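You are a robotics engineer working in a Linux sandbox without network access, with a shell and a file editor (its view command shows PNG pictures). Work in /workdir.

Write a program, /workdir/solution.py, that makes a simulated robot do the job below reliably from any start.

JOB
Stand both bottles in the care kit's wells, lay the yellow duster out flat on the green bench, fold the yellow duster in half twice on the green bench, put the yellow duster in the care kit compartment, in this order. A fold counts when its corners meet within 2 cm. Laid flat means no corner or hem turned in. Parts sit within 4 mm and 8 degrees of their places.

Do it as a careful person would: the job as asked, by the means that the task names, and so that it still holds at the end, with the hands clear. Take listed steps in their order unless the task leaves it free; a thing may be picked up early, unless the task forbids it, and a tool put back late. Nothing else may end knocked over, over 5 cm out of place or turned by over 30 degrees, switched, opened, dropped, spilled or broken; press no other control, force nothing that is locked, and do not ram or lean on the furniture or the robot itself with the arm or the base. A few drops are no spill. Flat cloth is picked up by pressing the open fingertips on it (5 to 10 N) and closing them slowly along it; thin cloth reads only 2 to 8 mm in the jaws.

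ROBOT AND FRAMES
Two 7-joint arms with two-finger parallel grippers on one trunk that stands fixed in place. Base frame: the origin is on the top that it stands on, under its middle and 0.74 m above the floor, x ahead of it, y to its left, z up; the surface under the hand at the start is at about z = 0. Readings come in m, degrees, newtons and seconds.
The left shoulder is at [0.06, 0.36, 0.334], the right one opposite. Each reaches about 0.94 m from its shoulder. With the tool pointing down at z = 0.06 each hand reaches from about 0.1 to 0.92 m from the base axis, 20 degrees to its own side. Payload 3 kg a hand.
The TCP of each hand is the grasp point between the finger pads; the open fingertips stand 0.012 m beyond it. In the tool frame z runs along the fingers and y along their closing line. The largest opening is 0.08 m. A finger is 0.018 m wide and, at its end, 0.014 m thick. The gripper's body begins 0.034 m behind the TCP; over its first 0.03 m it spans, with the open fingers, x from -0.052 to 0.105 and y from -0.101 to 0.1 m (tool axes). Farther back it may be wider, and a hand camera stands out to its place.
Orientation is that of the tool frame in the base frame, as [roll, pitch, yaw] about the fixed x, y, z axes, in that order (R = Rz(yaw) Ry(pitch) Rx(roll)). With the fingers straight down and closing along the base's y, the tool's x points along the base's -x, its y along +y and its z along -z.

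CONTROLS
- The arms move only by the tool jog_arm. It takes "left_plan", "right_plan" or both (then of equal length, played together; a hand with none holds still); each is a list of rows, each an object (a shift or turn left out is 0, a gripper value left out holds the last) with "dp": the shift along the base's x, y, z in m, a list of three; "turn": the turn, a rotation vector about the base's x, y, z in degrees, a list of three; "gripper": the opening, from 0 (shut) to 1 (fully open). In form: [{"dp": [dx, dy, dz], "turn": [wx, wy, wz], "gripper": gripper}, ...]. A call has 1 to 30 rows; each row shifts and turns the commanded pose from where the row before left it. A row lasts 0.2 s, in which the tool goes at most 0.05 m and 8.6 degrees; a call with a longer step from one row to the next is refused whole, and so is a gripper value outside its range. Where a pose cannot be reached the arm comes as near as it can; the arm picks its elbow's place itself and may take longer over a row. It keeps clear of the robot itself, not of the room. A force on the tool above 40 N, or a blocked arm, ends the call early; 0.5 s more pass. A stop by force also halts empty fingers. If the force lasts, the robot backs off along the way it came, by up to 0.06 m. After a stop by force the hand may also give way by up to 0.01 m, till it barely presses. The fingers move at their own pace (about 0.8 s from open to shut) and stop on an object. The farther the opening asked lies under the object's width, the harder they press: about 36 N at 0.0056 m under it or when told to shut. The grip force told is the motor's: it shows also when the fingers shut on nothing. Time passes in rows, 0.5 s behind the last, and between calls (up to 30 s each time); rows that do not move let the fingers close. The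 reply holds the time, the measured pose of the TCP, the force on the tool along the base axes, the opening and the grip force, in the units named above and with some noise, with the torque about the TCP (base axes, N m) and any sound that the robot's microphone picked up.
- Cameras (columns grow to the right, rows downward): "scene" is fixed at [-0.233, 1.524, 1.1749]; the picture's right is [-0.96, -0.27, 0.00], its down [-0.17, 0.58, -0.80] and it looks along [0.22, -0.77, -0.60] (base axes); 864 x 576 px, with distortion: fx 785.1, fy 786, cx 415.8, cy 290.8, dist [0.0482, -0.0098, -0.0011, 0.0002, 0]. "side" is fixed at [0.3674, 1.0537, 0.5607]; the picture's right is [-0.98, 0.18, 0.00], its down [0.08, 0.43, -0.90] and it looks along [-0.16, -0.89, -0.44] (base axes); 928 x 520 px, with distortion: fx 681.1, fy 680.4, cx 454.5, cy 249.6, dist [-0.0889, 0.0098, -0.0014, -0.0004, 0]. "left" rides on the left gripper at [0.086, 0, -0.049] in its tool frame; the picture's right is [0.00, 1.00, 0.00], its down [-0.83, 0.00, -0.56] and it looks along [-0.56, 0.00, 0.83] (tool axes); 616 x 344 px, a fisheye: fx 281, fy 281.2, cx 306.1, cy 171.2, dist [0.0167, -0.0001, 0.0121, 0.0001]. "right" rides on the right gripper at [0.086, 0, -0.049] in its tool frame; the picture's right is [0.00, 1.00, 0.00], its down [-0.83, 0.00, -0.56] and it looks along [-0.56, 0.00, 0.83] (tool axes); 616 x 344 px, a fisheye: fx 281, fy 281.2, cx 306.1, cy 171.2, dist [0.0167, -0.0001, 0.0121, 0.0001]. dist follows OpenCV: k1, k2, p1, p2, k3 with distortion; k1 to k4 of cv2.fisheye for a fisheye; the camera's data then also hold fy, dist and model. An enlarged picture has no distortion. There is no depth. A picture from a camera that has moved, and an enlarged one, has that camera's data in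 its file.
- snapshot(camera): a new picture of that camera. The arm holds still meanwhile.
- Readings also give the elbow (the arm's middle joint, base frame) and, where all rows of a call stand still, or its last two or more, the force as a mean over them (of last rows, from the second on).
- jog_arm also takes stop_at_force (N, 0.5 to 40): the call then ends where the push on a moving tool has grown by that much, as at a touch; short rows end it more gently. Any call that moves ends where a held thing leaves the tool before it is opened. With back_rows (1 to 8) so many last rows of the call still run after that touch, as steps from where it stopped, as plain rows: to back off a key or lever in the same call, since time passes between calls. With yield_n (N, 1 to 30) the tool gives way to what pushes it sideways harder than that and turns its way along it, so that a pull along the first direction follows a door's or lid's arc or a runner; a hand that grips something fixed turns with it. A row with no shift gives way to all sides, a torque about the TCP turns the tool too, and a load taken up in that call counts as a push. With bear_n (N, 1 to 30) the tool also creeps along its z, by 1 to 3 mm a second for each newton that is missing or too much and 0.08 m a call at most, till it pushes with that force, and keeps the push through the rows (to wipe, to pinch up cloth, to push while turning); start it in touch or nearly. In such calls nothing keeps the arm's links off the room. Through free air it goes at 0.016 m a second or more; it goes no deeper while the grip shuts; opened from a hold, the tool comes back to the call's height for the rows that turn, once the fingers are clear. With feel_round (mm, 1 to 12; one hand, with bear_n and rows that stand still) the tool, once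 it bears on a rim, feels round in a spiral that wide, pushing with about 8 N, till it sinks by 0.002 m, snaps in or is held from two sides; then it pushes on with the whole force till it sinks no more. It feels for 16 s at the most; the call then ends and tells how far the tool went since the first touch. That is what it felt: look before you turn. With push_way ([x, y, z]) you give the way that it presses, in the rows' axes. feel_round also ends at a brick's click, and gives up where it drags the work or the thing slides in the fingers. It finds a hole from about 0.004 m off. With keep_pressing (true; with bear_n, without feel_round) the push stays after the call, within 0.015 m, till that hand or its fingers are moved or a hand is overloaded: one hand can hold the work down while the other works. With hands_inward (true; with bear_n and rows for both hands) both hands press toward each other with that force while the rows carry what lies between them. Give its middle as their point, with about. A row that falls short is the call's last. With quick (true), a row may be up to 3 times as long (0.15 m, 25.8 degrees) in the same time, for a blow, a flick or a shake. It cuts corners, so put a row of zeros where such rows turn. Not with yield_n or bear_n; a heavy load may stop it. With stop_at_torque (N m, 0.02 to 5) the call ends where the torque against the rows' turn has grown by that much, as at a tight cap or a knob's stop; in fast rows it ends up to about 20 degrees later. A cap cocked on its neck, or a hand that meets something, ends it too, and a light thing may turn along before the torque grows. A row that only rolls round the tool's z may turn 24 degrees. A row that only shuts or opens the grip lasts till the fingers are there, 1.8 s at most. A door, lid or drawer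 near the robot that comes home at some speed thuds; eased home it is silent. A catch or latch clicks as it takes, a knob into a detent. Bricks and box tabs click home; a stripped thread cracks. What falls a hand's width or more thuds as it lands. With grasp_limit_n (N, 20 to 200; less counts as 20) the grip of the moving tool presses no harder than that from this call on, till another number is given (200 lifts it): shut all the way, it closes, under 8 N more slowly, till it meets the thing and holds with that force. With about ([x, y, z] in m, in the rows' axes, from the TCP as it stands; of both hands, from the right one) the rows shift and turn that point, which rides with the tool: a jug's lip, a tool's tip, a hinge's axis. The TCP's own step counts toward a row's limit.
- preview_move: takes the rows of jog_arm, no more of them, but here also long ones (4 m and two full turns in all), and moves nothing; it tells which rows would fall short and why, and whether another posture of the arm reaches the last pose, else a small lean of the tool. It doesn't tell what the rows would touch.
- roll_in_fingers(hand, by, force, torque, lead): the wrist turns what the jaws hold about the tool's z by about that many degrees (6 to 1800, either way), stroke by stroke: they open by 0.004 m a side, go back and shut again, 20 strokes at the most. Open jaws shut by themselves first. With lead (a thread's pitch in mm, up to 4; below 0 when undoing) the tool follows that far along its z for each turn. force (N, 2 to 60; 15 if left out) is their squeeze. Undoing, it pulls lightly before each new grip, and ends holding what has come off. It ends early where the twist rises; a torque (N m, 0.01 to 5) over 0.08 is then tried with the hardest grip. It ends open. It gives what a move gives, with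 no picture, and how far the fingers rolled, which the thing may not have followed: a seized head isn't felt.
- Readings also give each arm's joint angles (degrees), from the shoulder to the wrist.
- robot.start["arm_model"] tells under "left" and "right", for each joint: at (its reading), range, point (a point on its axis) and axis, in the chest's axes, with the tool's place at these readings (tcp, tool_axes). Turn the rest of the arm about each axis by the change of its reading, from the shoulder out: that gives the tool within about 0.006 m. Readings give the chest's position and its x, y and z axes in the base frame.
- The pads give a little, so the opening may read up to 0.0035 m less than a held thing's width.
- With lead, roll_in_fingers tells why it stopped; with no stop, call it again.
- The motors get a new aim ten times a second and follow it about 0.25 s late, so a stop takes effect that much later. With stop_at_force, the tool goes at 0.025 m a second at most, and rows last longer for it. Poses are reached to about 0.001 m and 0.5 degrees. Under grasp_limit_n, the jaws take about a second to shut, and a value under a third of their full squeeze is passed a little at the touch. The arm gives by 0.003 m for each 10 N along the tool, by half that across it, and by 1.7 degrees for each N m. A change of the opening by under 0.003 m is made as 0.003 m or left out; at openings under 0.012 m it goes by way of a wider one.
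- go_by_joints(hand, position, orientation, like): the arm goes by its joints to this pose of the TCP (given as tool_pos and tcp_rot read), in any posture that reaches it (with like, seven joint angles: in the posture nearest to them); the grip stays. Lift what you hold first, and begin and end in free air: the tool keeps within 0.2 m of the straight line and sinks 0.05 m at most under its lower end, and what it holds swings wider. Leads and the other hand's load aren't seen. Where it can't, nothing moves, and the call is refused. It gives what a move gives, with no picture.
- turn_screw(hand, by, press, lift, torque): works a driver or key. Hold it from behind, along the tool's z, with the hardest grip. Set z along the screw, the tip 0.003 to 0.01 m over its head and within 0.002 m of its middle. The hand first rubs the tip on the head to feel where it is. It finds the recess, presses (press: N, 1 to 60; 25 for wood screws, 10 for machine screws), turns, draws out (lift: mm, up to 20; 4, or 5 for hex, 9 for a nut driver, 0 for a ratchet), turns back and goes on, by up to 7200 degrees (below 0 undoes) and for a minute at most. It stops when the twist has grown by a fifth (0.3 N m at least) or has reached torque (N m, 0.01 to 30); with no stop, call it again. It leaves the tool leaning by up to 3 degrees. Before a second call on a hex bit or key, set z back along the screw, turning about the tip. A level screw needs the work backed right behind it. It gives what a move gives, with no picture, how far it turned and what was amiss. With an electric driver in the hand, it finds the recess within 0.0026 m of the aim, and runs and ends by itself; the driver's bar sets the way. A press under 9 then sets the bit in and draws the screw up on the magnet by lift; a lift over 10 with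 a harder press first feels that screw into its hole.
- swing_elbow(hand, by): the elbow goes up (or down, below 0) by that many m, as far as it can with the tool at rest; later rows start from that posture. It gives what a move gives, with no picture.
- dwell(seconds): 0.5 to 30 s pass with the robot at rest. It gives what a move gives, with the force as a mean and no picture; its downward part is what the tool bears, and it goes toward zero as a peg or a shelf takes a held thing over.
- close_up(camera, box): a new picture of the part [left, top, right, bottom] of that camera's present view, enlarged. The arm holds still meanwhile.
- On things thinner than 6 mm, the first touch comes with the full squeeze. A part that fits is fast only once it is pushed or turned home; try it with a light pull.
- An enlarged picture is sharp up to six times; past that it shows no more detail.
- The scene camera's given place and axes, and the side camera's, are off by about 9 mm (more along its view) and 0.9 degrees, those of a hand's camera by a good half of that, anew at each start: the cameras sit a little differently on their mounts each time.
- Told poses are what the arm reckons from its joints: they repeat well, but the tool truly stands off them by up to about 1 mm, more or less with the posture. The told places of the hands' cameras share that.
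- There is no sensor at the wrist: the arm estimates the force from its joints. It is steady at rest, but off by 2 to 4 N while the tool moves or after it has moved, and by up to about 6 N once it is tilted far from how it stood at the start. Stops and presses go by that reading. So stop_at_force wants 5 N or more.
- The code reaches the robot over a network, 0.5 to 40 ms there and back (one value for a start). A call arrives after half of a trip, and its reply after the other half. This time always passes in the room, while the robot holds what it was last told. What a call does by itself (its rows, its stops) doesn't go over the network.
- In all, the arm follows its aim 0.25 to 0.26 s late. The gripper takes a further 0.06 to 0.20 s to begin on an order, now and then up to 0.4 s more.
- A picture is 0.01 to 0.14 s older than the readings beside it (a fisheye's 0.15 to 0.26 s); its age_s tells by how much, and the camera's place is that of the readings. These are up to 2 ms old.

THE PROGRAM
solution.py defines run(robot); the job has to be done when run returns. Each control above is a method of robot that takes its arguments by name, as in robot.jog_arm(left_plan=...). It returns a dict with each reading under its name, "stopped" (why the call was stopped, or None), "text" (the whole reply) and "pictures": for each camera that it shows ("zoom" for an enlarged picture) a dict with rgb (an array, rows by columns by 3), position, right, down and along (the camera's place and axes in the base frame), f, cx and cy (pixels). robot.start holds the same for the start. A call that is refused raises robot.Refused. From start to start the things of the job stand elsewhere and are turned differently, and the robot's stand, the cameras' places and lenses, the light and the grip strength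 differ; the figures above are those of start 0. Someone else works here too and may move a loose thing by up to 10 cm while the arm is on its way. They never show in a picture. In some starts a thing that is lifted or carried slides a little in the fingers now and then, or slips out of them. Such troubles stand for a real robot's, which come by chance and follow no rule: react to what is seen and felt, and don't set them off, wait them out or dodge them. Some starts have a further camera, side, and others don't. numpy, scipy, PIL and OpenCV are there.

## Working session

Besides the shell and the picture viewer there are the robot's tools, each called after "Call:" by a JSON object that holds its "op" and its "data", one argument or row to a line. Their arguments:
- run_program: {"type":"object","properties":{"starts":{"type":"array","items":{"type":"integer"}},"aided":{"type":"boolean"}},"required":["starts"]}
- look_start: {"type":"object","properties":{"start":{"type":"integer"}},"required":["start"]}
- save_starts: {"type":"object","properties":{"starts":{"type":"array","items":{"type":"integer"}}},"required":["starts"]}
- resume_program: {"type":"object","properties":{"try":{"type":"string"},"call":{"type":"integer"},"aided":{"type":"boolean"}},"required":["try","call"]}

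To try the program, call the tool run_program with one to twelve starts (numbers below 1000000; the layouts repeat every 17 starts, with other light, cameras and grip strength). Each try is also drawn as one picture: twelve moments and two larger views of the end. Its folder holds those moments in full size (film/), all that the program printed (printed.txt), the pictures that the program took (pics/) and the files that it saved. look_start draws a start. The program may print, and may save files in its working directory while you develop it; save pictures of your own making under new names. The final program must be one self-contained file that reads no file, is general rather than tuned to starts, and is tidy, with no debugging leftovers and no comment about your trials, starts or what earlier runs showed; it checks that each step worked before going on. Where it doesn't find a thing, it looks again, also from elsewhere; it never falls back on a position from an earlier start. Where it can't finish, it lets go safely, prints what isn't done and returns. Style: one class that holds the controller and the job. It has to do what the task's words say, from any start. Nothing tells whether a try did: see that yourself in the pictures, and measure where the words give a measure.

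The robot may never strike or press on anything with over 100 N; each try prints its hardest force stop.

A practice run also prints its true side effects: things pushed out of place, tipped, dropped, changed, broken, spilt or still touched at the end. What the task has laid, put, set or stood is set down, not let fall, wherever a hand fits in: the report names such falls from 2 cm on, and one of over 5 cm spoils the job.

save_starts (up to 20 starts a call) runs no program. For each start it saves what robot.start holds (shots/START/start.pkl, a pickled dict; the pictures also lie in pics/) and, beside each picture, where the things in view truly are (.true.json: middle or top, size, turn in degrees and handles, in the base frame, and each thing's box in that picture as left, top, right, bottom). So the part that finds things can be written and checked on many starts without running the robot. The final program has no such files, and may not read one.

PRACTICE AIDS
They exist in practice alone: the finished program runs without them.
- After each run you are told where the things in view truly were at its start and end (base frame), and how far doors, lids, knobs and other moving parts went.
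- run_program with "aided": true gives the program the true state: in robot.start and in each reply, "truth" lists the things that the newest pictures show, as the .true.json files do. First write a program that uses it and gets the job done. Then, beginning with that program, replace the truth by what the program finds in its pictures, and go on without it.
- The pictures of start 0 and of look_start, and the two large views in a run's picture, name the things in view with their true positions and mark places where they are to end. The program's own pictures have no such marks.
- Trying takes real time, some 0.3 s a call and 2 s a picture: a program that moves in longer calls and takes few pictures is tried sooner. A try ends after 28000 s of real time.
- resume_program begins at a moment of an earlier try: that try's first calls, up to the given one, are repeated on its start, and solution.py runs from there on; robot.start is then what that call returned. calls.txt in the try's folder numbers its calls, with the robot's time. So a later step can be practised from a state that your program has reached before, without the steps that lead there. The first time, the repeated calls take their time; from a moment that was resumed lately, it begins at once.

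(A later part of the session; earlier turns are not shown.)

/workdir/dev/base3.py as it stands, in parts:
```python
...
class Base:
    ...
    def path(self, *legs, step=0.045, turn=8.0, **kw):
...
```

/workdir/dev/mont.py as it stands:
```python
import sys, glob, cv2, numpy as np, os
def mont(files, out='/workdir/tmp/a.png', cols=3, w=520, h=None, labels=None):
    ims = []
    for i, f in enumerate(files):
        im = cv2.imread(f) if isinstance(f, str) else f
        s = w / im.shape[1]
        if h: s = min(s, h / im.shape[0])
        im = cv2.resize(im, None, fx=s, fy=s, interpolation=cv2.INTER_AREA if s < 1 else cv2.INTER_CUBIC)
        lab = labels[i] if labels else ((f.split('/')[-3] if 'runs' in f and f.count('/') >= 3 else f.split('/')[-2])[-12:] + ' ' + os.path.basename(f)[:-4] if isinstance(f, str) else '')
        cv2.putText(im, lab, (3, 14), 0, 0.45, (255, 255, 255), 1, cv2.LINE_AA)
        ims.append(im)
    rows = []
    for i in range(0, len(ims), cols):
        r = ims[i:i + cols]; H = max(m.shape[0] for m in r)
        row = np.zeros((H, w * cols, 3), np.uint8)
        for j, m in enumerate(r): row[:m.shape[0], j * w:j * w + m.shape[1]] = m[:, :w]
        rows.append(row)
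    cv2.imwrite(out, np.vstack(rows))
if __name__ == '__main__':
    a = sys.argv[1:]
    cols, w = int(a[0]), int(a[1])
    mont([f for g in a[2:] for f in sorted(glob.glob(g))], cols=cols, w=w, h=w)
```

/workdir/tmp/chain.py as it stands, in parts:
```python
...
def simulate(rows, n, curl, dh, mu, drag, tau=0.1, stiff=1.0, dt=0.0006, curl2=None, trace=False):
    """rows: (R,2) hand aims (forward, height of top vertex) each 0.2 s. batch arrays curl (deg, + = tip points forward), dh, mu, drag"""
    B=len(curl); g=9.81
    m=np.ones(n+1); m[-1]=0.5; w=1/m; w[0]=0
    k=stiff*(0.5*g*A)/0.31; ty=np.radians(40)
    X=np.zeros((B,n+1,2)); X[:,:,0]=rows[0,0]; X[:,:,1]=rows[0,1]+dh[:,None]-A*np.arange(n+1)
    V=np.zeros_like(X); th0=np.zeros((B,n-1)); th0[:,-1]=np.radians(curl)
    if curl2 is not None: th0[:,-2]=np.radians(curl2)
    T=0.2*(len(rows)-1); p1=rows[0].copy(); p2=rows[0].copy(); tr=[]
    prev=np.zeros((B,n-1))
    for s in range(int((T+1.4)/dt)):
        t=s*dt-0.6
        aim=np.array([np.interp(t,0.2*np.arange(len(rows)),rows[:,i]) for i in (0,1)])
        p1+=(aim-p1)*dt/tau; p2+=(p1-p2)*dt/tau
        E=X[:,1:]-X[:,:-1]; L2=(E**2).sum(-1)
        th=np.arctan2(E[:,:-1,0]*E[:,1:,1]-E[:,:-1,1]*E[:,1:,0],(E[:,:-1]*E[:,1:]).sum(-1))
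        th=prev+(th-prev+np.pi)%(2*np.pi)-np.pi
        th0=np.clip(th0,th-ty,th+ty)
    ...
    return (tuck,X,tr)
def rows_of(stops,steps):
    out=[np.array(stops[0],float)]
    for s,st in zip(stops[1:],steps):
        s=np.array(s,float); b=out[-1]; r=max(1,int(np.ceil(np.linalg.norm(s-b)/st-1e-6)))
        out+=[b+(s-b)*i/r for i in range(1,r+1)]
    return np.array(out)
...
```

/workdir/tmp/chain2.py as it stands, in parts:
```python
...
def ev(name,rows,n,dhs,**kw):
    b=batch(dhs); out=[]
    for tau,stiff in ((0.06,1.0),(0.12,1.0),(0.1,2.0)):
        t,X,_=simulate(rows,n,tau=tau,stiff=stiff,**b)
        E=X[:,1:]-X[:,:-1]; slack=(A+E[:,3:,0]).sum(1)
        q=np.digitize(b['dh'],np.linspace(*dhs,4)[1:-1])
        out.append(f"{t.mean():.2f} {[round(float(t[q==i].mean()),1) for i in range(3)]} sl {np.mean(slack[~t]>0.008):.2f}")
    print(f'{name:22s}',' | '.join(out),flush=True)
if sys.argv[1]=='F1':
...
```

View /workdir/tmp/a.png

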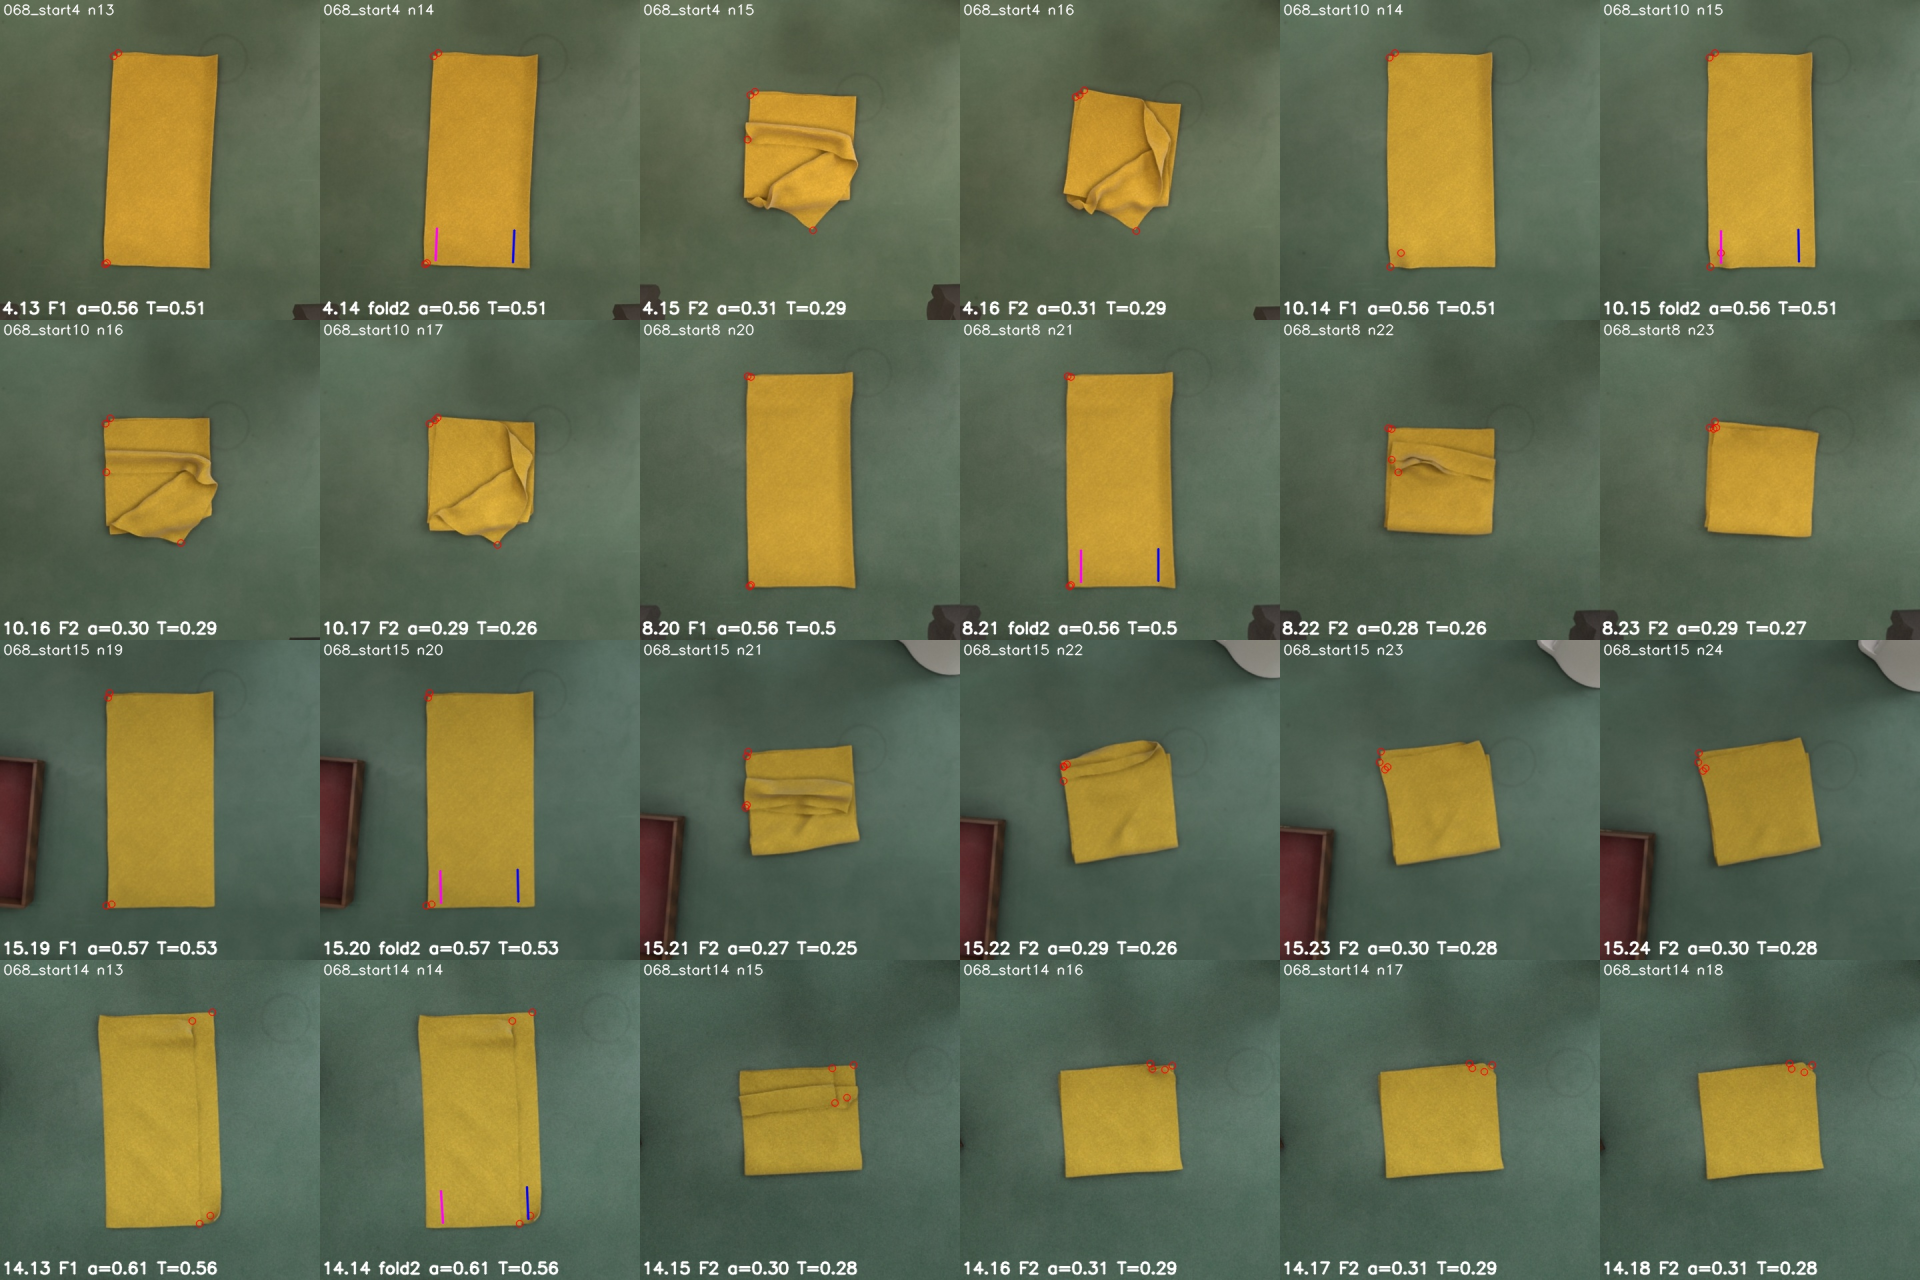

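```bash
cd /workdir; cat > tmp/chain3.py <<'E'
import sys; sys.path.insert(0,'/workdir/tmp')
from chain import *
B=120
def batch(dhs):
    r=np.random.default_rng(1)
    return dict(curl=r.uniform(15,42,B),dh=r.uniform(*dhs,B),mu=r.uniform(0.35,1.0,B),drag=r.choice([0.3,1.5,4.0],B),curl2=r.choice([0,0,20,40],B).astype(float))
def ev(name,rows,n,dhs,**kw):
    b=batch(dhs); out=[]
    for tau,stiff in ((0.06,1.0),(0.12,1.0),(0.1,2.0)):
        t,X,_=simulate(rows,n,tau=tau,stiff=stiff,**b)
        E=X[:,1:]-X[:,:-1]; slack=(A+E[:,4:,0]).sum(1)
        q=np.digitize(b['dh'],np.linspace(*dhs,5)[1:-1])
        out.append(f"{t.mean():.2f} {[round(float(t[q==i].mean()),1) for i in range(4)]} sl {np.mean(slack[~t]>0.008):.2f}")
    print(f'{name:22s}',' | '.join(out),flush=True)
n=16;L=n*A;tr=0.283;D=(0.003,0.05)
if sys.argv[1]=='a':
    def R(*r): return np.array([(0,L),(0,L)]+[(x,L*a+b) for x,a,b in r])
    ev('q 70 steep',R((0.06,1,-0.04),(0.13,1,-0.1),(0.19,1,-0.16),(0.23,0,0.06),(0.26,0,0.04),(0.283,0,0.024)),n,D)
    ev('q 70',R((0.07,1,-0.03),(0.14,1,-0.08),(0.195,1,-0.135),(0.23,0,0.08),(0.26,0,0.045),(0.283,0,0.024)),n,D)
    ev('q 90',R((0.09,1,-0.04),(0.17,1,-0.11),(0.215,0,0.09),(0.245,0,0.06),(0.265,0,0.04),(0.283,0,0.024)),n,D)
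    ev('q 90 steep',R((0.085,1,-0.06),(0.17,1,-0.14),(0.215,0,0.07),(0.245,0,0.05),(0.265,0,0.035),(0.283,0,0.024)),n,D)
    ev('q 110',R((0.11,1,-0.065),(0.19,1,-0.14),(0.225,0,0.08),(0.245,0,0.06),(0.265,0,0.04),(0.283,0,0.024)),n,D)
    ev('q 110 steep',R((0.11,1,-0.09),(0.19,1,-0.17),(0.225,0,0.06),(0.245,0,0.045),(0.265,0,0.035),(0.283,0,0.024)),n,D)
    ev('q 60/100',R((0.06,1,-0.02),(0.16,1,-0.11),(0.215,0,0.09),(0.245,0,0.06),(0.265,0,0.04),(0.283,0,0.024)),n,D)
    ev('q 50/110',R((0.05,1,-0.03),(0.16,1,-0.13),(0.215,0,0.07),(0.245,0,0.05),(0.265,0,0.035),(0.283,0,0.024)),n,D)
else:
    import chain, itertools
    src=open('/workdir/tmp/chain.py').read().split('def rows_of')[0].replace("prev=np.zeros((B,n-1))","prev=np.zeros((B,n-1)); prev[:,-1]=np.radians(curl); X[:,-1]=X[:,-2]+A*np.column_stack([np.sin(prev[:,-1]),-np.cos(prev[:,-1])])")
    exec(src)
    G=np.array(list(itertools.product((0,140,-140),(0.3,1.5,4.0))))
    for name,seq in (('lat 2x50',[(0.05,0)]*2+[(-0.05,0)]*2),('lat 2x80',[(0.08,0)]*2+[(-0.08,0)]*2),('lat 2x120',[(0.12,0)]*2+[(-0.12,0)]*2),('lat 1x100',[(0.1,0),(-0.1,0)]*2),('lat 1x150',[(0.15,0),(-0.15,0)]*2),('vert 150',[(0,0.15),(0,-0.15)]*2),('diag',[(0.1,0.1),(-0.1,-0.1)]*2)):
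        rows=np.cumsum([(0,0.6)]+seq*3+[(0,0)]*8,axis=0)
        out=[]
        for tau,stiff in ((0.06,1.0),(0.12,1.0),(0.06,2.0)):
            t,X,_=simulate(rows,n,G[:,0],0*G[:,0],0*G[:,0],G[:,1],tau=tau,stiff=stiff)
            E=X[:,1:]-X[:,:-1]
            th=np.degrees(np.arctan2(E[:,-2,0]*E[:,-1,1]-E[:,-2,1]*E[:,-1,0],(E[:,-2]*E[:,-1]).sum(-1)))
            out.append(str(th.round().astype(int).tolist()))
        print(name,' | '.join(out),flush=True)
E
(python3 tmp/chain3.py a > tmp/c1.txt &  python3 tmp/chain3.py S > tmp/c2.txt; wait); cat tmp/c1.txt tmp/c2.txt; cat dev/e_study_turn.py | head -62; cat dev/state_strip.py | cut -c1-200
```

```text
q 70 steep             0.36 [1.0, 0.5, 0.0, 0.0] sl 0.00 | 0.35 [1.0, 0.5, 0.0, 0.0] sl 0.00 | 0.25 [0.8, 0.2, 0.0, 0.0] sl 0.10
q 70                   0.03 [0.1, 0.0, 0.0, 0.0] sl 0.00 | 0.08 [0.3, 0.0, 0.0, 0.0] sl 0.00 | 0.02 [0.0, 0.0, 0.0, 0.0] sl 0.00
q 90                   0.05 [0.2, 0.0, 0.0, 0.0] sl 0.01 | 0.11 [0.5, 0.0, 0.0, 0.0] sl 0.00 | 0.01 [0.0, 0.0, 0.0, 0.0] sl 0.00
q 90 steep             0.47 [1.0, 0.7, 0.2, 0.0] sl 0.00 | 0.46 [1.0, 0.8, 0.1, 0.0] sl 0.00 | 0.24 [0.9, 0.2, 0.0, 0.0] sl 0.10
q 110                  0.18 [0.7, 0.1, 0.0, 0.0] sl 0.01 | 0.26 [0.9, 0.2, 0.0, 0.0] sl 0.00 | 0.02 [0.1, 0.0, 0.0, 0.0] sl 0.03
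q 110 steep            0.59 [1.0, 0.9, 0.6, 0.0] sl 0.00 | 0.65 [1.0, 1.0, 0.6, 0.0] sl 0.00 | 0.31 [0.9, 0.4, 0.0, 0.0] sl 0.19
q 60/100               0.14 [0.6, 0.0, 0.0, 0.0] sl 0.00 | 0.17 [0.7, 0.1, 0.0, 0.0] sl 0.00 | 0.03 [0.0, 0.0, 0.0, 0.0] sl 0.03
q 50/110               0.52 [1.0, 0.8, 0.3, 0.0] sl 0.00 | 0.53 [1.0, 0.8, 0.3, 0.0] sl 0.00 | 0.21 [0.7, 0.1, 0.0, 0.0] sl 0.09
lat 2x50 [-2, 0, 0, 26, 105, 124, -32, -113, -124] | [-1, 0, 0, 60, 123, 124, -65, -123, -124] | [-2, 0, 0, 53, 133, 133, -66, -133, -133]
lat 2x80 [0, 0, 0, 7, 41, 116, 19, -40, -119] | [0, 0, 0, 29, 83, 124, -27, -86, -124] | [-1, 0, 0, 19, 85, 133, -27, -82, -133]
lat 2x120 [-22, -8, 0, -25, -8, 53, -21, -7, -54] | [16, 0, 0, 12, 41, 124, 16, -39, -124] | [-30, 0, 0, -26, 33, 131, -27, -32, -131]
lat 1x100 [24, -1, 0, 19, 39, 67, -22, -41, -67] | [4, -1, 0, 56, 92, 124, -45, -90, -124] | [3, 0, 0, 57, 93, 133, -54, -90, -133]
lat 1x150 [21, 7, 0, 27, -6, 48, 3, -29, -50] | [-1, -1, 0, 24, 53, 124, -24, -55, -124] | [1, -1, 0, 29, 47, 122, -40, -54, -119]
vert 150 [0, 0, 0, 116, 124, 124, -116, -124, -124] | [0, 0, 0, 124, 124, 124, -124, -124, -124] | [0, 0, 0, 133, 133, 133, -133, -133, -133]
diag [18, 0, 0, 25, 31, 47, -23, -24, -47] | [4, -1, 0, 54, 79, 124, -39, -72, -124] | [1, -1, 0, 32, 54, 101, -34, -55, -115]

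def variant():
    import os, re
    return int(re.search(r'(\d+)_start', os.getcwd()).group(1)) if re.search(r'(\d+)_start', os.getcwd()) else 0

def side(j, tag, save=True, hands=(RIGHT,), width=150, z=None):
    j.peeks = getattr(j, 'peeks', 0) + 1
    j.move({h: j.aim[h] for h in HANDS}, {'rows': 1})
    for hand in hands:
        p = j.measured(hand); q = p[:3].copy(); q[2] = q[2] - 0.012 if z is None else z
        v = j.picture(hand, q, width)
        if save: cv2.imwrite(f'g{j.peeks:03d}{hand[0]}_{tag}.jpg', v['rgb'][..., ::-1])
    p = j.measured(RIGHT)
    C = np.array(j.robot.truth['yellow duster']['own_corners'])
    D = np.linalg.norm(C[:, None] - C, axis=2).max()
    log('RES side', tag, np.round((C - [p[0], p[1], 0]) * 1000).astype(int).tolist(), round(D * 1000), p[:3], [j.state[h + '_opening'] for h in HANDS], round(time.time() - j.robot.t0))
    return C

def run(robot):
    j = resumed(robot); j.peeking = False
    V = [dict(w=0.048, inset=0.008, roll=0), dict(w=0.048, inset=0.003, roll=2), dict(w=0.022, inset=-0.001, roll=6)][0]
    log('RES variant', V)
    d = j.see_duster()
    C = np.array(j.robot.truth['yellow duster']['own_corners'])
    O = d['outline']; f = d['frame']; y1 = np.sort(f[:, 1])[2:].mean()
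    far, near = C[C[:, 0] < 0.4], C[C[:, 0] > 0.4]
    log('RES corners', near, far, f)
    F = np.array([-1.0, 0]); w = V['w']
    band = O[(O[:, 1] > y1 - 0.035) & (O[:, 1] < y1 - 0.01)]
    ends = {RIGHT: np.array([near[:, 0].max() + 0.001, near[:, 1].max() + 0.011]), LEFT: np.array([band[:, 0].max() - 0.001, y1 - 0.024])}
    goal = {RIGHT: np.array([far[:, 0].mean(), far[:, 1].mean() + 0.011]), LEFT: np.array([band[:, 0].min() + 0.002, y1 - 0.024])}
    up = {h: pose_of(ends[h] + F * (w / 2 + V['inset']), 0.014, -90 * SIDE[h], -18, 0, w) for h in HANDS}
    poses = {h: tipped(p, -F, V['roll']) for h, p in up.items()}
    j.travel(j.above(poses, 0.05))
    pressed = j.press(poses, 0.016, 0.002)
    def closing(share):
        return {h: changed(p, xy=p[:2] + F * w / 2 * share, opening=w * (1 - share)) for h, p in pressed.items()}
    j.move(closing(0.25), closing(0.5), closing(0.7), closing(1), {'rows': 2})
    up = {h: changed(p, xy=p[:2] + F * w / 2) for h, p in up.items()}
    def at(dx, z, tip, opening=0.0):
        return {h: tipped(changed(p, xy=goal[h] + F * dx, z=z, opening=opening), F, tip) for h, p in up.items()}
    j.move(at(-0.255, 0.05, 0), step=0.012)
    j.move(at(-0.22, 0.09, 0), at(-0.16, 0.11, -15), at(-0.11, 0.085, -22), at(-0.08, 0.055, -25), at(-0.076, 0.045, -25), step=0.025)
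    j.move(at(-0.07, 0.045, -25, 0.018), at(-0.062, 0.043, -20, 0.03), {'rows': 1}, at(-0.07, 0.1, -20, 0.03))
    C = side(j, 'up', hands=HANDS, width=160, z=0.01)
    tipx = max(C[0, 0], C[3, 0])
    for y in (C[0, 1] + 0.025, y1 - 0.035):
        def spread(opening, z):
            roll = np.degrees(np.arcsin(0.0008 / (opening + 0.014)))
            return {RIGHT: tipped(pose_of((tipx + 0.03 - opening / 2, y), z, 90, 0, 0, opening), F, -roll)}
        j.travel(spread(0.008, 0.05))
        z = j.press(spread(0.008, 0.03), 0.016, 0.002)[RIGHT][2]
        side(j, 'anchor', width=200)
        for part in ((0.016, 0.024, 0.032), (0.04, 0.048), (0.056, 0.064), (0.072, 0.08)):
            j.move(*(spread(o, z) for o in part), {'rows': 1})
            log('RES force', [(j.state[h + '_wrist_force'], j.state[h + '_torque']) for h in HANDS])
            side(j, 'wipe', width=260)
        j.move(spread(0.08, 0.05))
    j.duster_place = np.array([0.33, 0.035])
    j.see_duster()
    report(j, 'F2')

def resumed(robot):
    import zlib, base64
    S = pickle.loads(zlib.decompress(base64.b64decode("eJzt3X9sE9cdAHA752B+NsBYxbqKCxNdo05Q2NYJodKX4mhesZK1rGio7Rry48KZOXbwD6UJ0DMbIWTcxo88VmDThES7LV0VNq1a9wNhq9M2Rjs2oBMgoHVaMQZdV6OxkpYQ73747HN857uz7
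    spy = Spy(robot); spy.id = S['id']
    spy.start = dict(robot.start, pictures={h: dict(c, rgb=np.zeros(c['rgb'], np.uint8)) for h, c in S['cams'].items()})
    spy.start['arm_model'] = {'left': {'at': [21.49, 3.76, 6.22, 120.98, -0.49, 55.3, 28.04], 'range': [[-164.0, 164.0], [-99.0, 99.0], [-164.0, 164.0], [6.0, 174.0], [-164.0, 164.0], [-33.0, 179.0], 
    j = Job(spy)
    j.kit, j.bottles, j.walls, j.camera_error, j.bench_colour, j.aim = S['kit'], S['bottles'], S['walls'], S['err'], S['bench'], S['aim']
    j.free = np.unpackbits(S['free'])[:450 * 800].reshape(450, 800)
    j.free = cv2.morphologyEx(j.free, cv2.MORPH_CLOSE, disc(14))
    j.room = cv2.distanceTransform(j.free.astype(np.uint8), cv2.DIST_L2, 5) * MAP_CELL
    j.duster_place = np.mean(S['truth']['own_corners'], axis=0)[:2]
    return j
```

```bash
cd /workdir; cp -r src src_v6; cat src/10_math.py | sed -n 1,140p; cat dev/build.sh; cat dev/e_tmp.py
```

```text
def unit(vectors):
    return np.asarray(vectors, float) / np.maximum(np.linalg.norm(vectors, axis=-1, keepdims=True), 1e-9)


def dot(one, other):
    return np.sum(one * other, axis=-1)


def angle_between(one, other):
    return np.degrees(np.arccos(np.clip(dot(one, other), -1, 1)))


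def heading(degrees):
    return np.array([np.cos(np.radians(degrees)), np.sin(np.radians(degrees))])


def bearing(vector):
    return float(np.degrees(np.arctan2(vector[1], vector[0])))


def across(vector):
    return np.array([-vector[1], vector[0]])


def wrapped(degrees, period=360.0):
    return (degrees + period / 2) % period - period / 2


def turned(vectors, degrees):
    """Plane vectors turned about the vertical."""
    along = heading(degrees)
    return np.asarray(vectors, float) @ np.array([along, across(along)])


def raised(points, z):
    """Plane points at height z."""
    points = np.asarray(points, float)
    return np.concatenate([points, np.broadcast_to(z, points.shape[:-1])[..., None]], axis=-1)


def grid(*axes):
    return np.stack(np.meshgrid(*axes, indexing='ij'), axis=-1).reshape(-1, len(axes))


def pose_of(xy, z, yaw=0.0, pitch=0.0, roll=0.0, opening=FULL_OPENING):
    return np.array([xy[0], xy[1], z, yaw, pitch, roll, opening], float)


def changed(pose, xy=None, z=None, yaw=None, pitch=None, roll=None, opening=None):
    pose = np.array(pose, float)
    for place, value in zip((slice(0, 2), 2, 3, 4, 5, 6), (xy, z, yaw, pitch, roll, opening)):
        if value is not None:
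            pose[..., place] = value
    return pose


def shut(legs):
    return [{hand: changed(pose, opening=0.0) for hand, pose in leg.items()} for leg in legs]


def rotation_of(pose):
    yaw, pitch, roll = np.moveaxis(pose[..., 3:6], -1, 0)
    turn = Rotation.from_rotvec(np.stack([0 * yaw, 0 * yaw, yaw], axis=-1), degrees=True)
    return turn * Rotation.from_rotvec(np.stack([-roll, pitch, 0 * yaw], axis=-1), degrees=True) * FINGERS_DOWN


def oriented(pose, rotation):
    """The pose with this orientation, and a yaw close to its own."""
    up = -rotation.apply([0, 0, 1])
    lean = unit(up[:2]) * np.degrees(np.arccos(np.clip(up[2], -1, 1)))
    upright = rotation_of(pose_of((0, 0), 0, 0, *lean)).inv() * rotation
    yaw = pose[3] + wrapped(-upright.as_rotvec(degrees=True)[2] - pose[3])
    return changed(pose, None, None, yaw, *turned(lean, -yaw))


def tipped(pose, toward, degrees):
    """The pose turned about its TCP so that the wrist goes toward a direction in the plane."""
    return oriented(pose, Rotation.from_rotvec(raised(across(toward), 0.0) * degrees, degrees=True) * rotation_of(pose))


def drawn_back(pose, distance):
    """The pose moved back along the fingers."""
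    pose = np.array(pose, float)
    pose[..., :3] -= distance * rotation_of(pose).apply([0, 0, 1])
    return pose


def shoulder_of(hand):
    return np.array([0.06, 0.36 * SIDE[hand], 0.334])


def enclosing_balls(hand, places, axes, openings, wrist, elbow):
    """Balls (x, y, z, radius) that enclose an arm in each of several postures."""
    local = np.repeat(HAND_BALLS[None, :, :3], len(places), axis=0)
    local[:, :2, 1] = np.outer(openings / 2 + 0.006, [-1, 1])
    links = [wrist + (elbow - wrist) * share for share in np.linspace(0, 1, 6)] + [(elbow + shoulder_of(hand)) / 2]
    centres = np.concatenate([places[:, None] + local @ axes.transpose(0, 2, 1), np.stack(links, axis=1)], axis=1)
    radii = np.concatenate([HAND_BALLS[:, 3], LINK_RADII])
    return np.concatenate([centres, np.broadcast_to(radii[:, None], centres.shape[:2] + (1,))], axis=2)


def arm_balls(hand, poses):
    """The arm's balls at each pose with the elbow up, how far (about m) its joints are from trouble,
    and by how many degrees its forearm is twisted."""
    poses = np.atleast_2d(poses)
    axes, shoulder = rotation_of(poses).as_matrix(), shoulder_of(hand)
    fingers = axes[:, :, 2]
    top = poses[:, :3] - HAND_LENGTH * fingers
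    forearm = unit(top - shoulder - [0, 0, UPPER_ARM])
    for _ in range(3):
        hinge = unit(np.cross(forearm, fingers))
        wrist = top + WRIST_OFFSET * np.cross(hinge, fingers)
        span, line = np.linalg.norm(wrist - shoulder, axis=1, keepdims=True), unit(wrist - shoulder)
        normal = unit(np.cross([0, 0, 1], line))
        foot = (UPPER_ARM ** 2 - FOREARM ** 2 + span ** 2) / (2 * span)
        elbow = shoulder + foot * line + np.sqrt(np.maximum(UPPER_ARM ** 2 - foot ** 2, 0)) * np.cross(line, normal)
        forearm = unit(wrist - elbow + FOREARM_KINK * np.cross(normal, wrist - elbow))
    rough = poses[:, 3] - np.degrees(np.arctan2(line[:, 1], line[:, 0]))
    turn = np.degrees(np.arctan2(dot(hinge, -axes[:, :, 0]), dot(hinge, axes[:, :, 1])))
    turn, bend = SIDE[hand] * (rough + wrapped(turn - rough)), angle_between(forearm, fingers)
    twist = angle_between(hinge, normal)
    degrees = np.min([turn + 195, 105 - turn, bend - 14, 165 - bend, 115 - twist], axis=0)
    slack = np.min([span[:, 0] - SPAN_RANGE[0], SPAN_RANGE[1] - span[:, 0], degrees / 500], axis=0)
    return enclosing_balls(hand, poses[:, :3], axes, poses[:, 6], wrist, elbow), slack, twist


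def ball_gap(one, other):
    """The least distance between two sets of balls, for each pose."""
    apart = np.linalg.norm(one[..., :, None, :3] - other[..., None, :, :3], axis=-1)
    return (apart - one[..., :, None, 3] - other[..., None, :, 3]).min(axis=(-2, -1))


def rays_of(view, pixels):
    """Directions, in the camera's axes, in which these pixels look."""
    pixels = np.asarray(pixels, float).reshape(-1, 2)
    flat = (pixels - [view['cx'], view['cy']]) / [view['f'], view.get('fy', view['f'])]
    if view.get('model') == 'fisheye':
        flat = cv2.fisheye.undistortPoints(flat[None], np.eye(3), np.array(view['dist'], float))[0]
#!/bin/bash
# build.sh [experiment.py ...]
cd /workdir
if [ -z "$1" ]; then cat src/*.py > solution.py; else cat $(ls src/*.py | grep -v 99_) dev/starts.py dev/debug.py "$@" > solution.py; fi
python3 -c "import ast;ast.parse(open('solution.py').read())" && wc -l solution.py
def side(j, tag, save=True, hand=RIGHT, width=300, back=0.0):
    j.peeks = getattr(j, 'peeks', 0) + 1
    j.move({h: j.aim[h] for h in HANDS})
    p = j.measured(hand); q = p[:3].copy(); q[2] = 0.025; q[0] -= back; q[1] -= 0.015
    v = j.picture(hand, q, width)
    if save: cv2.imwrite(f'g{j.peeks:03d}_{tag}.jpg', v['rgb'][..., ::-1])
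    C = np.array(j.robot.truth['yellow duster']['own_corners'])
    D = np.linalg.norm(C[:, None] - C, axis=2).max()
    log('RES side', tag, np.round((C - [p[0], p[1], 0]) * 1000).astype(int).tolist(), round(D * 1000), p[:3], [j.state[h + '_opening'] for h in HANDS], round(time.time() - j.robot.t0))

def run(robot):
    j = resumed(robot); j.peeking = False
    d = j.see_duster()
    inset, w = 0.025, 0.074
    f = d['frame']; x = f[:, 0].mean(); y0, y1 = np.sort(f[:, 1])[:2].mean(), np.sort(f[:, 1])[2:].mean(); L = d['size'][1]
    log('RES strip', d['size'], j.robot.truth['yellow duster'])
    poses = {LEFT: pose_of((x, y1 - 0.016), 0.014, -90, -18, 0, w), RIGHT: pose_of((x, y0 + inset), 0.014, 90, -18, 0, w)}
    j.travel(j.above(poses, 0.05))
    j.pinch(poses, 0.016, depth=0.003)
    side(j, 'pinched', False)
    Lh = (L - w) / 2 + 0.016
    F = np.array([1.0, 0])
    def at(dx, z, tip=20):
        return {h: tipped(changed(p, xy=p[:2] + [dx, 0], z=z, opening=0.0), F, tip) for h, p in poses.items()}
    j.move(at(0, 0.04, 5), at(-0.005, 0.09, 15), at(-0.02, Lh + 0.025), step=0.012)
    V = {'qswing': [(-90,0),(0,0),(90,-50),(60,-50),(20,-10)],
         'qswing2': [(-130,0),(0,0),(110,-70),(60,-35),(20,-5)],
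         'qswing3': [(-70,0),(-70,0),(110,-70),(60,-35),(20,-5)],
         'qdash': [(120,-30),(70,-60),(30,-20)],
         'qswing4': [(-110,0),(110,-50),(70,-55),(10,-5)],
         'slow': [(20, -8)] * 5 + [(20, -14)] * 5}
    for name, rows in V.items():
        P = np.vstack([[0, 0], np.cumsum(rows, axis=0)]) / 1000
        P += [0.06 - P[-1, 0], Lh + 0.022]
        j.move(at(*P[0]), {'rows': 3}, step=0.025)
        side(j, name + '_hang', name == 'qswing', width=200)
        ok = j.play([at(*p) for p in P], dict(quick=True))
        log('RES play', ok, j.state['stopped'], j.state['clock'])
        j.move(at(0.08, 0.04), step=0.012)
        side(j, name, back=0.08)
        j.move(at(0.04, 0.1), at(-0.02, Lh + 0.025), step=0.025)
```

```bash
cd /workdir; d=$(grep -l qswing runs/*/log.txt); echo $d; for f in $d; do grep -E 'RES (side|play|pinch)|jog_arm' $f | cut -c1-200 | tail -60; done; python3 dev/mont.py 4 400 "$(dirname $(echo $d | cut -d' ' -f1))/g*.jpg"
```

```text
runs/067_start13/log.txt
  #16 jog_arm rt=118 t=398.6 | l4 [0.3991, 0.0984, 0.0179] F=[0.0, 0.2, 1.1] o=0.0041 g=10.4
  #17 jog_arm rt=123 t=399.9 | l4 [0.3994, 0.0982, 0.0199] F=[-0.1, -0.1, 1.5] o=0.0041 g=9.9
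RES pinch 0 {'left': (0.0041, 9.9, array([  0.399,   0.099, -90.   , -18.   ,   0.074])), 'right': (0.0051, 11.5, array([  0.399,  -0.024,  90.   , -18.   ,   0.074]))}
  #18 jog_arm rt=126 t=400.6 | l1 [0.3994, 0.0982, 0.0199] F=[-0.1, -0.2, 1.3] o=0.0041 g=10.1 | r1 [0.3989, -0.0236, 0.0173] F=[-0.4, -0.1, 2.6] o=0.0051 g=11.8
RES side pinched [[128, -18, 1], [-123, -17, 1], [-124, -18, 5], [124, -20, 3]] 252 [ 0.399 -0.024  0.017] [0.0041, 0.0051] 128
  #20 jog_arm rt=155 t=404.0 | l14 [0.3793, 0.0984, 0.1669] F=[-1.1, 1.0, 0.7] o=0.0041 g=9.7 | r14 [0.3784, -0.0239, 0.1662] F=[0.0, -0.3, 0.0] o=0.0048 g=11.3
  #21 jog_arm rt=162 t=405.3 | l4 [0.3791, 0.0983, 0.1636] F=[-0.9, 1.7, 0.5] o=0.0041 g=9.6 | r4 [0.3783, -0.024, 0.1631] F=[-0.9, -0.6, -0.3] o=0.0048 g=11.4
  #22 jog_arm rt=165 t=406.0 | l1 [0.3791, 0.0983, 0.1636] F=[-1.0, 1.7, 0.6] o=0.0041 g=9.4 | r1 [0.3784, -0.024, 0.1631] F=[-0.9, -0.5, -0.3] o=0.0048 g=10.8
RES side qswing_hang [[9, -23, 25], [-19, -15, 23], [-24, -18, 28], [11, -20, 30]] 35 [ 0.378 -0.024  0.163] [0.0041, 0.0048] 167
  #24 jog_arm rt=185 t=408.0 | l5 [0.4592, 0.0986, 0.0539] F=[-0.4, 1.6, -0.2] o=0.0041 g=9.7 | r5 [0.4591, -0.0243, 0.0525] F=[-1.0, 0.6, 1.2] o=0.0051 g=12.0
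RES play True None 408.0
  #25 jog_arm rt=192 t=408.9 | l2 [0.4791, 0.0985, 0.0407] F=[-1.4, 1.5, 0.2] o=0.0041 g=9.6 | r2 [0.4788, -0.0238, 0.0393] F=[1.0, -2.2, 0.8] o=0.0051 g=11.3
  #26 jog_arm rt=197 t=409.6 | l1 [0.479, 0.0986, 0.0408] F=[-1.2, 1.7, 0.2] o=0.0041 g=9.5 | r1 [0.4787, -0.0237, 0.0396] F=[0.9, -2.1, 0.8] o=0.0051 g=11.0
RES side qswing [[-104, -27, 1], [-111, -21, 1], [-118, -21, 2], [-59, 4, 1]] 64 [ 0.479 -0.024  0.04 ] [0.0041, 0.0051] 200
  #28 jog_arm rt=216 t=411.6 | l7 [0.3791, 0.0984, 0.1664] F=[0.1, 1.5, 0.2] o=0.0041 g=10.1 | r7 [0.379, -0.0245, 0.1656] F=[1.2, -1.2, -0.1] o=0.0051 g=11.6
  #29 jog_arm rt=223 t=412.9 | l4 [0.3994, 0.0984, 0.1635] F=[-0.4, 1.7, 1.0] o=0.0041 g=9.8 | r4 [0.399, -0.024, 0.1628] F=[-1.1, -1.3, 0.4] o=0.0051 g=11.5
  #30 jog_arm rt=227 t=413.6 | l1 [0.3994, 0.0984, 0.1635] F=[-0.2, 1.6, 1.2] o=0.0041 g=9.7 | r1 [0.399, -0.024, 0.1629] F=[-1.2, -1.4, 0.5] o=0.0051 g=11.4
RES side qswing2_hang [[4, -24, 26], [-16, -15, 23], [-21, -19, 28], [15, -12, 32]] 37 [ 0.399 -0.024  0.163] [0.0041, 0.0051] 229
  #32 jog_arm rt=247 t=415.8 | l5 [0.4596, 0.099, 0.0535] F=[-1.0, 1.6, 0.2] o=0.0041 g=9.6 | r5 [0.4594, -0.0243, 0.0525] F=[-2.3, -2.6, 1.1] o=0.0051 g=11.4
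RES play True None 415.8
  #33 jog_arm rt=253 t=416.8 | l2 [0.4793, 0.0978, 0.0405] F=[-0.4, 2.2, 0.3] o=0.0041 g=9.5 | r2 [0.4789, -0.0239, 0.0401] F=[-1.8, -2.0, 1.6] o=0.0051 g=11.3
  #34 jog_arm rt=257 t=417.5 | l1 [0.4794, 0.098, 0.0406] F=[-0.3, 2.0, 0.4] o=0.0041 g=9.3 | r1 [0.4788, -0.0239, 0.0398] F=[-1.9, -2.0, 1.6] o=0.0051 g=12.1
RES side qswing2 [[-109, -24, 1], [-110, -17, 3], [-115, -22, 6], [-59, 13, 1]] 66 [ 0.479 -0.024  0.04 ] [0.0041, 0.0051] 260
  #36 jog_arm rt=278 t=420.2 | l7 [0.3793, 0.0991, 0.1665] F=[-1.2, 0.7, 0.3] o=0.0041 g=9.8 | r7 [0.3787, -0.024, 0.1659] F=[0.1, -2.1, 0.3] o=0.0051 g=11.5
  #37 jog_arm rt=287 t=422.5 | l5 [0.4099, 0.0991, 0.1637] F=[-1.6, 1.6, 0.0] o=0.0041 g=9.2 | r5 [0.4092, -0.0241, 0.1631] F=[-1.3, 0.3, -1.0] o=0.0051 g=11.7
  #38 jog_arm rt=290 t=423.2 | l1 [0.4099, 0.0991, 0.1637] F=[-1.6, 1.8, 0.2] o=0.0041 g=9.9 | r1 [0.4091, -0.0241, 0.163] F=[-1.4, 0.2, -1.1] o=0.0051 g=11.7
RES side qswing3_hang [[-1, -24, 25], [-13, -14, 24], [-20, -18, 29], [16, -11, 33]] 37 [ 0.409 -0.024  0.163] [0.0041, 0.0051] 291
  #40 jog_arm rt=309 t=425.1 | l5 [0.4589, 0.099, 0.0545] F=[-0.1, 1.3, -1.2] o=0.0044 g=9.7 | r5 [0.4586, -0.024, 0.0534] F=[-0.6, -1.4, 1.2] o=0.0051 g=11.9
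RES play True None 425.1
  #41 jog_arm rt=318 t=426.0 | l2 [0.4792, 0.0987, 0.0406] F=[-0.5, 1.4, -1.0] o=0.0044 g=10.3 | r2 [0.4791, -0.0242, 0.0396] F=[0.8, -0.5, 2.7] o=0.0051 g=11.3
  #42 jog_arm rt=322 t=426.7 | l1 [0.4791, 0.0988, 0.0408] F=[-0.4, 1.4, -1.1] o=0.0044 g=10.0 | r1 [0.479, -0.0241, 0.0398] F=[0.7, -0.4, 2.6] o=0.0051 g=11.6
RES side qswing3 [[-113, -26, 1], [-122, -16, 2], [-121, -19, 4], [-94, -20, 1]] 28 [ 0.479 -0.024  0.04 ] [0.0044, 0.0051] 323
  #44 jog_arm rt=332 t=428.6 | l7 [0.3792, 0.0984, 0.1662] F=[-1.3, 1.9, 0.0] o=0.0044 g=9.6 | r7 [0.3792, -0.0242, 0.1661] F=[1.6, -1.7, -0.1] o=0.0051 g=12.6
  #45 jog_arm rt=346 t=431.0 | l9 [0.2396, 0.0987, 0.1636] F=[-0.3, 1.5, 0.2] o=0.0044 g=10.1 | r9 [0.2392, -0.0247, 0.1631] F=[-0.4, -1.9, 0.8] o=0.0051 g=11.9
  #46 jog_arm rt=349 t=431.7 | l1 [0.2397, 0.0987, 0.1636] F=[-0.4, 1.7, 0.2] o=0.0044 g=9.5 | r1 [0.2392, -0.0247, 0.1631] F=[-0.4, -2.0, 0.8] o=0.0051 g=12.0
RES side qdash_hang [[-3, -24, 26], [-15, -14, 24], [-19, -18, 29], [11, -13, 30]] 30 [ 0.239 -0.025  0.163] [0.0044, 0.0051] 351
  #48 jog_arm rt=370 t=433.9 | l3 [0.4597, 0.0987, 0.0538] F=[0.2, 1.3, -0.3] o=0.0044 g=9.6 | r3 [0.4588, -0.023, 0.0535] F=[-1.5, -1.6, 1.7] o=0.0051 g=12.2
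RES play True None 433.9
  #49 jog_arm rt=377 t=434.8 | l2 [0.4799, 0.0986, 0.0409] F=[-0.4, 1.6, -0.3] o=0.0044 g=9.4 | r2 [0.4785, -0.0236, 0.0399] F=[-1.2, -1.0, 1.7] o=0.0051 g=11.7
  #50 jog_arm rt=386 t=436.3 | l1 [0.4797, 0.0986, 0.0411] F=[-0.5, 1.6, -0.4] o=0.0044 g=10.2 | r1 [0.4793, -0.0239, 0.0403] F=[-0.6, -1.5, 2.1] o=0.0051 g=11.6
RES side qdash [[-113, -25, 1], [-116, -17, 3], [-118, -20, 6], [-61, 0, 1]] 61 [ 0.479 -0.024  0.04 ] [0.0044, 0.0051] 388
  #52 jog_arm rt=407 t=438.2 | l7 [0.3794, 0.0984, 0.1668] F=[-1.2, 1.6, 0.3] o=0.0044 g=9.8 | r7 [0.3794, -0.0243, 0.1655] F=[0.3, 0.0, -0.1] o=0.0051 g=11.9
  #53 jog_arm rt=417 t=439.6 | l4 [0.3797, 0.0984, 0.1635] F=[-0.6, 1.6, -0.3] o=0.0044 g=9.8 | r4 [0.3792, -0.0239, 0.1634] F=[0.0, -0.3, 0.8] o=0.0051 g=11.8
  #54 jog_arm rt=422 t=440.3 | l1 [0.3797, 0.0984, 0.1635] F=[-0.7, 1.7, -0.4] o=0.0044 g=10.4 | r1 [0.3791, -0.0239, 0.1634] F=[0.0, -0.3, 0.9] o=0.0051 g=11.7
RES side qswing4_hang [[-10, -25, 27], [-13, -15, 24], [-22, -18, 29], [15, -12, 38]] 39 [ 0.379 -0.024  0.163] [0.0044, 0.0051] 424
  #56 jog_arm rt=437 t=441.9 | l4 [0.4594, 0.0991, 0.0544] F=[-0.9, 2.1, -0.2] o=0.0044 g=10.0 | r4 [0.4588, -0.024, 0.0528] F=[-0.7, -0.9, 1.3] o=0.0051 g=12.1
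RES play True None 441.9
  #57 jog_arm rt=444 t=442.8 | l2 [0.4796, 0.0986, 0.0411] F=[-1.7, 2.0, 0.2] o=0.0044 g=10.4 | r2 [0.4798, -0.0242, 0.0399] F=[-0.5, -1.4, 1.8] o=0.0051 g=11.5
  #58 jog_arm rt=450 t=443.5 | l1 [0.4794, 0.0986, 0.0412] F=[-1.7, 1.6, 0.1] o=0.0044 g=10.3 | r1 [0.4795, -0.0242, 0.0399] F=[-0.9, -1.2, 1.5] o=0.0051 g=11.9
RES side qswing4 [[-113, -27, 1], [-118, -17, 2], [-118, -20, 4], [-88, -5, 1]] 33 [ 0.479 -0.024  0.04 ] [0.0044, 0.0051] 452
  #60 jog_arm rt=474 t=445.4 | l7 [0.3798, 0.0983, 0.1668] F=[-0.4, 1.4, 0.5] o=0.0044 g=9.9 | r7 [0.3796, -0.0246, 0.1661] F=[0.9, -1.6, -1.3] o=0.0051 g=11.7
  #61 jog_arm rt=486 t=447.6 | l8 [0.2598, 0.0988, 0.1641] F=[-0.6, 1.5, 0.3] o=0.0044 g=9.9 | r8 [0.2599, -0.0243, 0.163] F=[0.3, -0.8, 0.9] o=0.0051 g=11.6
  #62 jog_arm rt=489 t=448.3 | l1 [0.2598, 0.0987, 0.1641] F=[-0.6, 1.7, 0.4] o=0.0044 g=9.9 | r1 [0.2599, -0.0243, 0.1629] F=[0.3, -0.8, 0.9] o=0.0051 g=11.9
RES side slow_hang [[-10, -25, 26], [-14, -15, 24], [-20, -18, 28], [7, -7, 31]] 29 [ 0.26  -0.024  0.163] [0.0044, 0.0051] 490
  #64 jog_arm rt=511 t=450.8 | l10 [0.4598, 0.0986, 0.0537] F=[-0.3, 1.8, -0.8] o=0.0044 g=9.9 | r10 [0.4599, -0.0244, 0.0526] F=[-0.7, -1.5, -0.6] o=0.0051 g=12.0
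RES play True None 450.8
  #65 jog_arm rt=517 t=451.8 | l2 [0.4797, 0.0989, 0.0412] F=[-0.4, 1.9, -0.4] o=0.0044 g=10.0 | r2 [0.48, -0.0241, 0.0401] F=[0.8, -1.0, 1.5] o=0.0051 g=12.5
  #66 jog_arm rt=522 t=452.5 | l1 [0.4796, 0.0989, 0.0414] F=[-0.1, 2.0, -0.2] o=0.0044 g=10.3 | r1 [0.4797, -0.0239, 0.0403] F=[0.8, -1.0, 1.5] o=0.0051 g=12.3
RES side slow [[-112, -26, 1], [-117, -16, 2], [-118, -19, 3], [-92, -1, 1]] 32 [ 0.48  -0.024  0.04 ] [0.0044, 0.0051] 524
  #68 jog_arm rt=538 t=454.4 | l7 [0.3792, 0.0988, 0.1669] F=[0.6, 1.2, -0.2] o=0.0044 g=9.6 | r7 [0.3796, -0.0237, 0.1666] F=[0.6, 0.1, 0.7] o=0.0051 g=12.0
```

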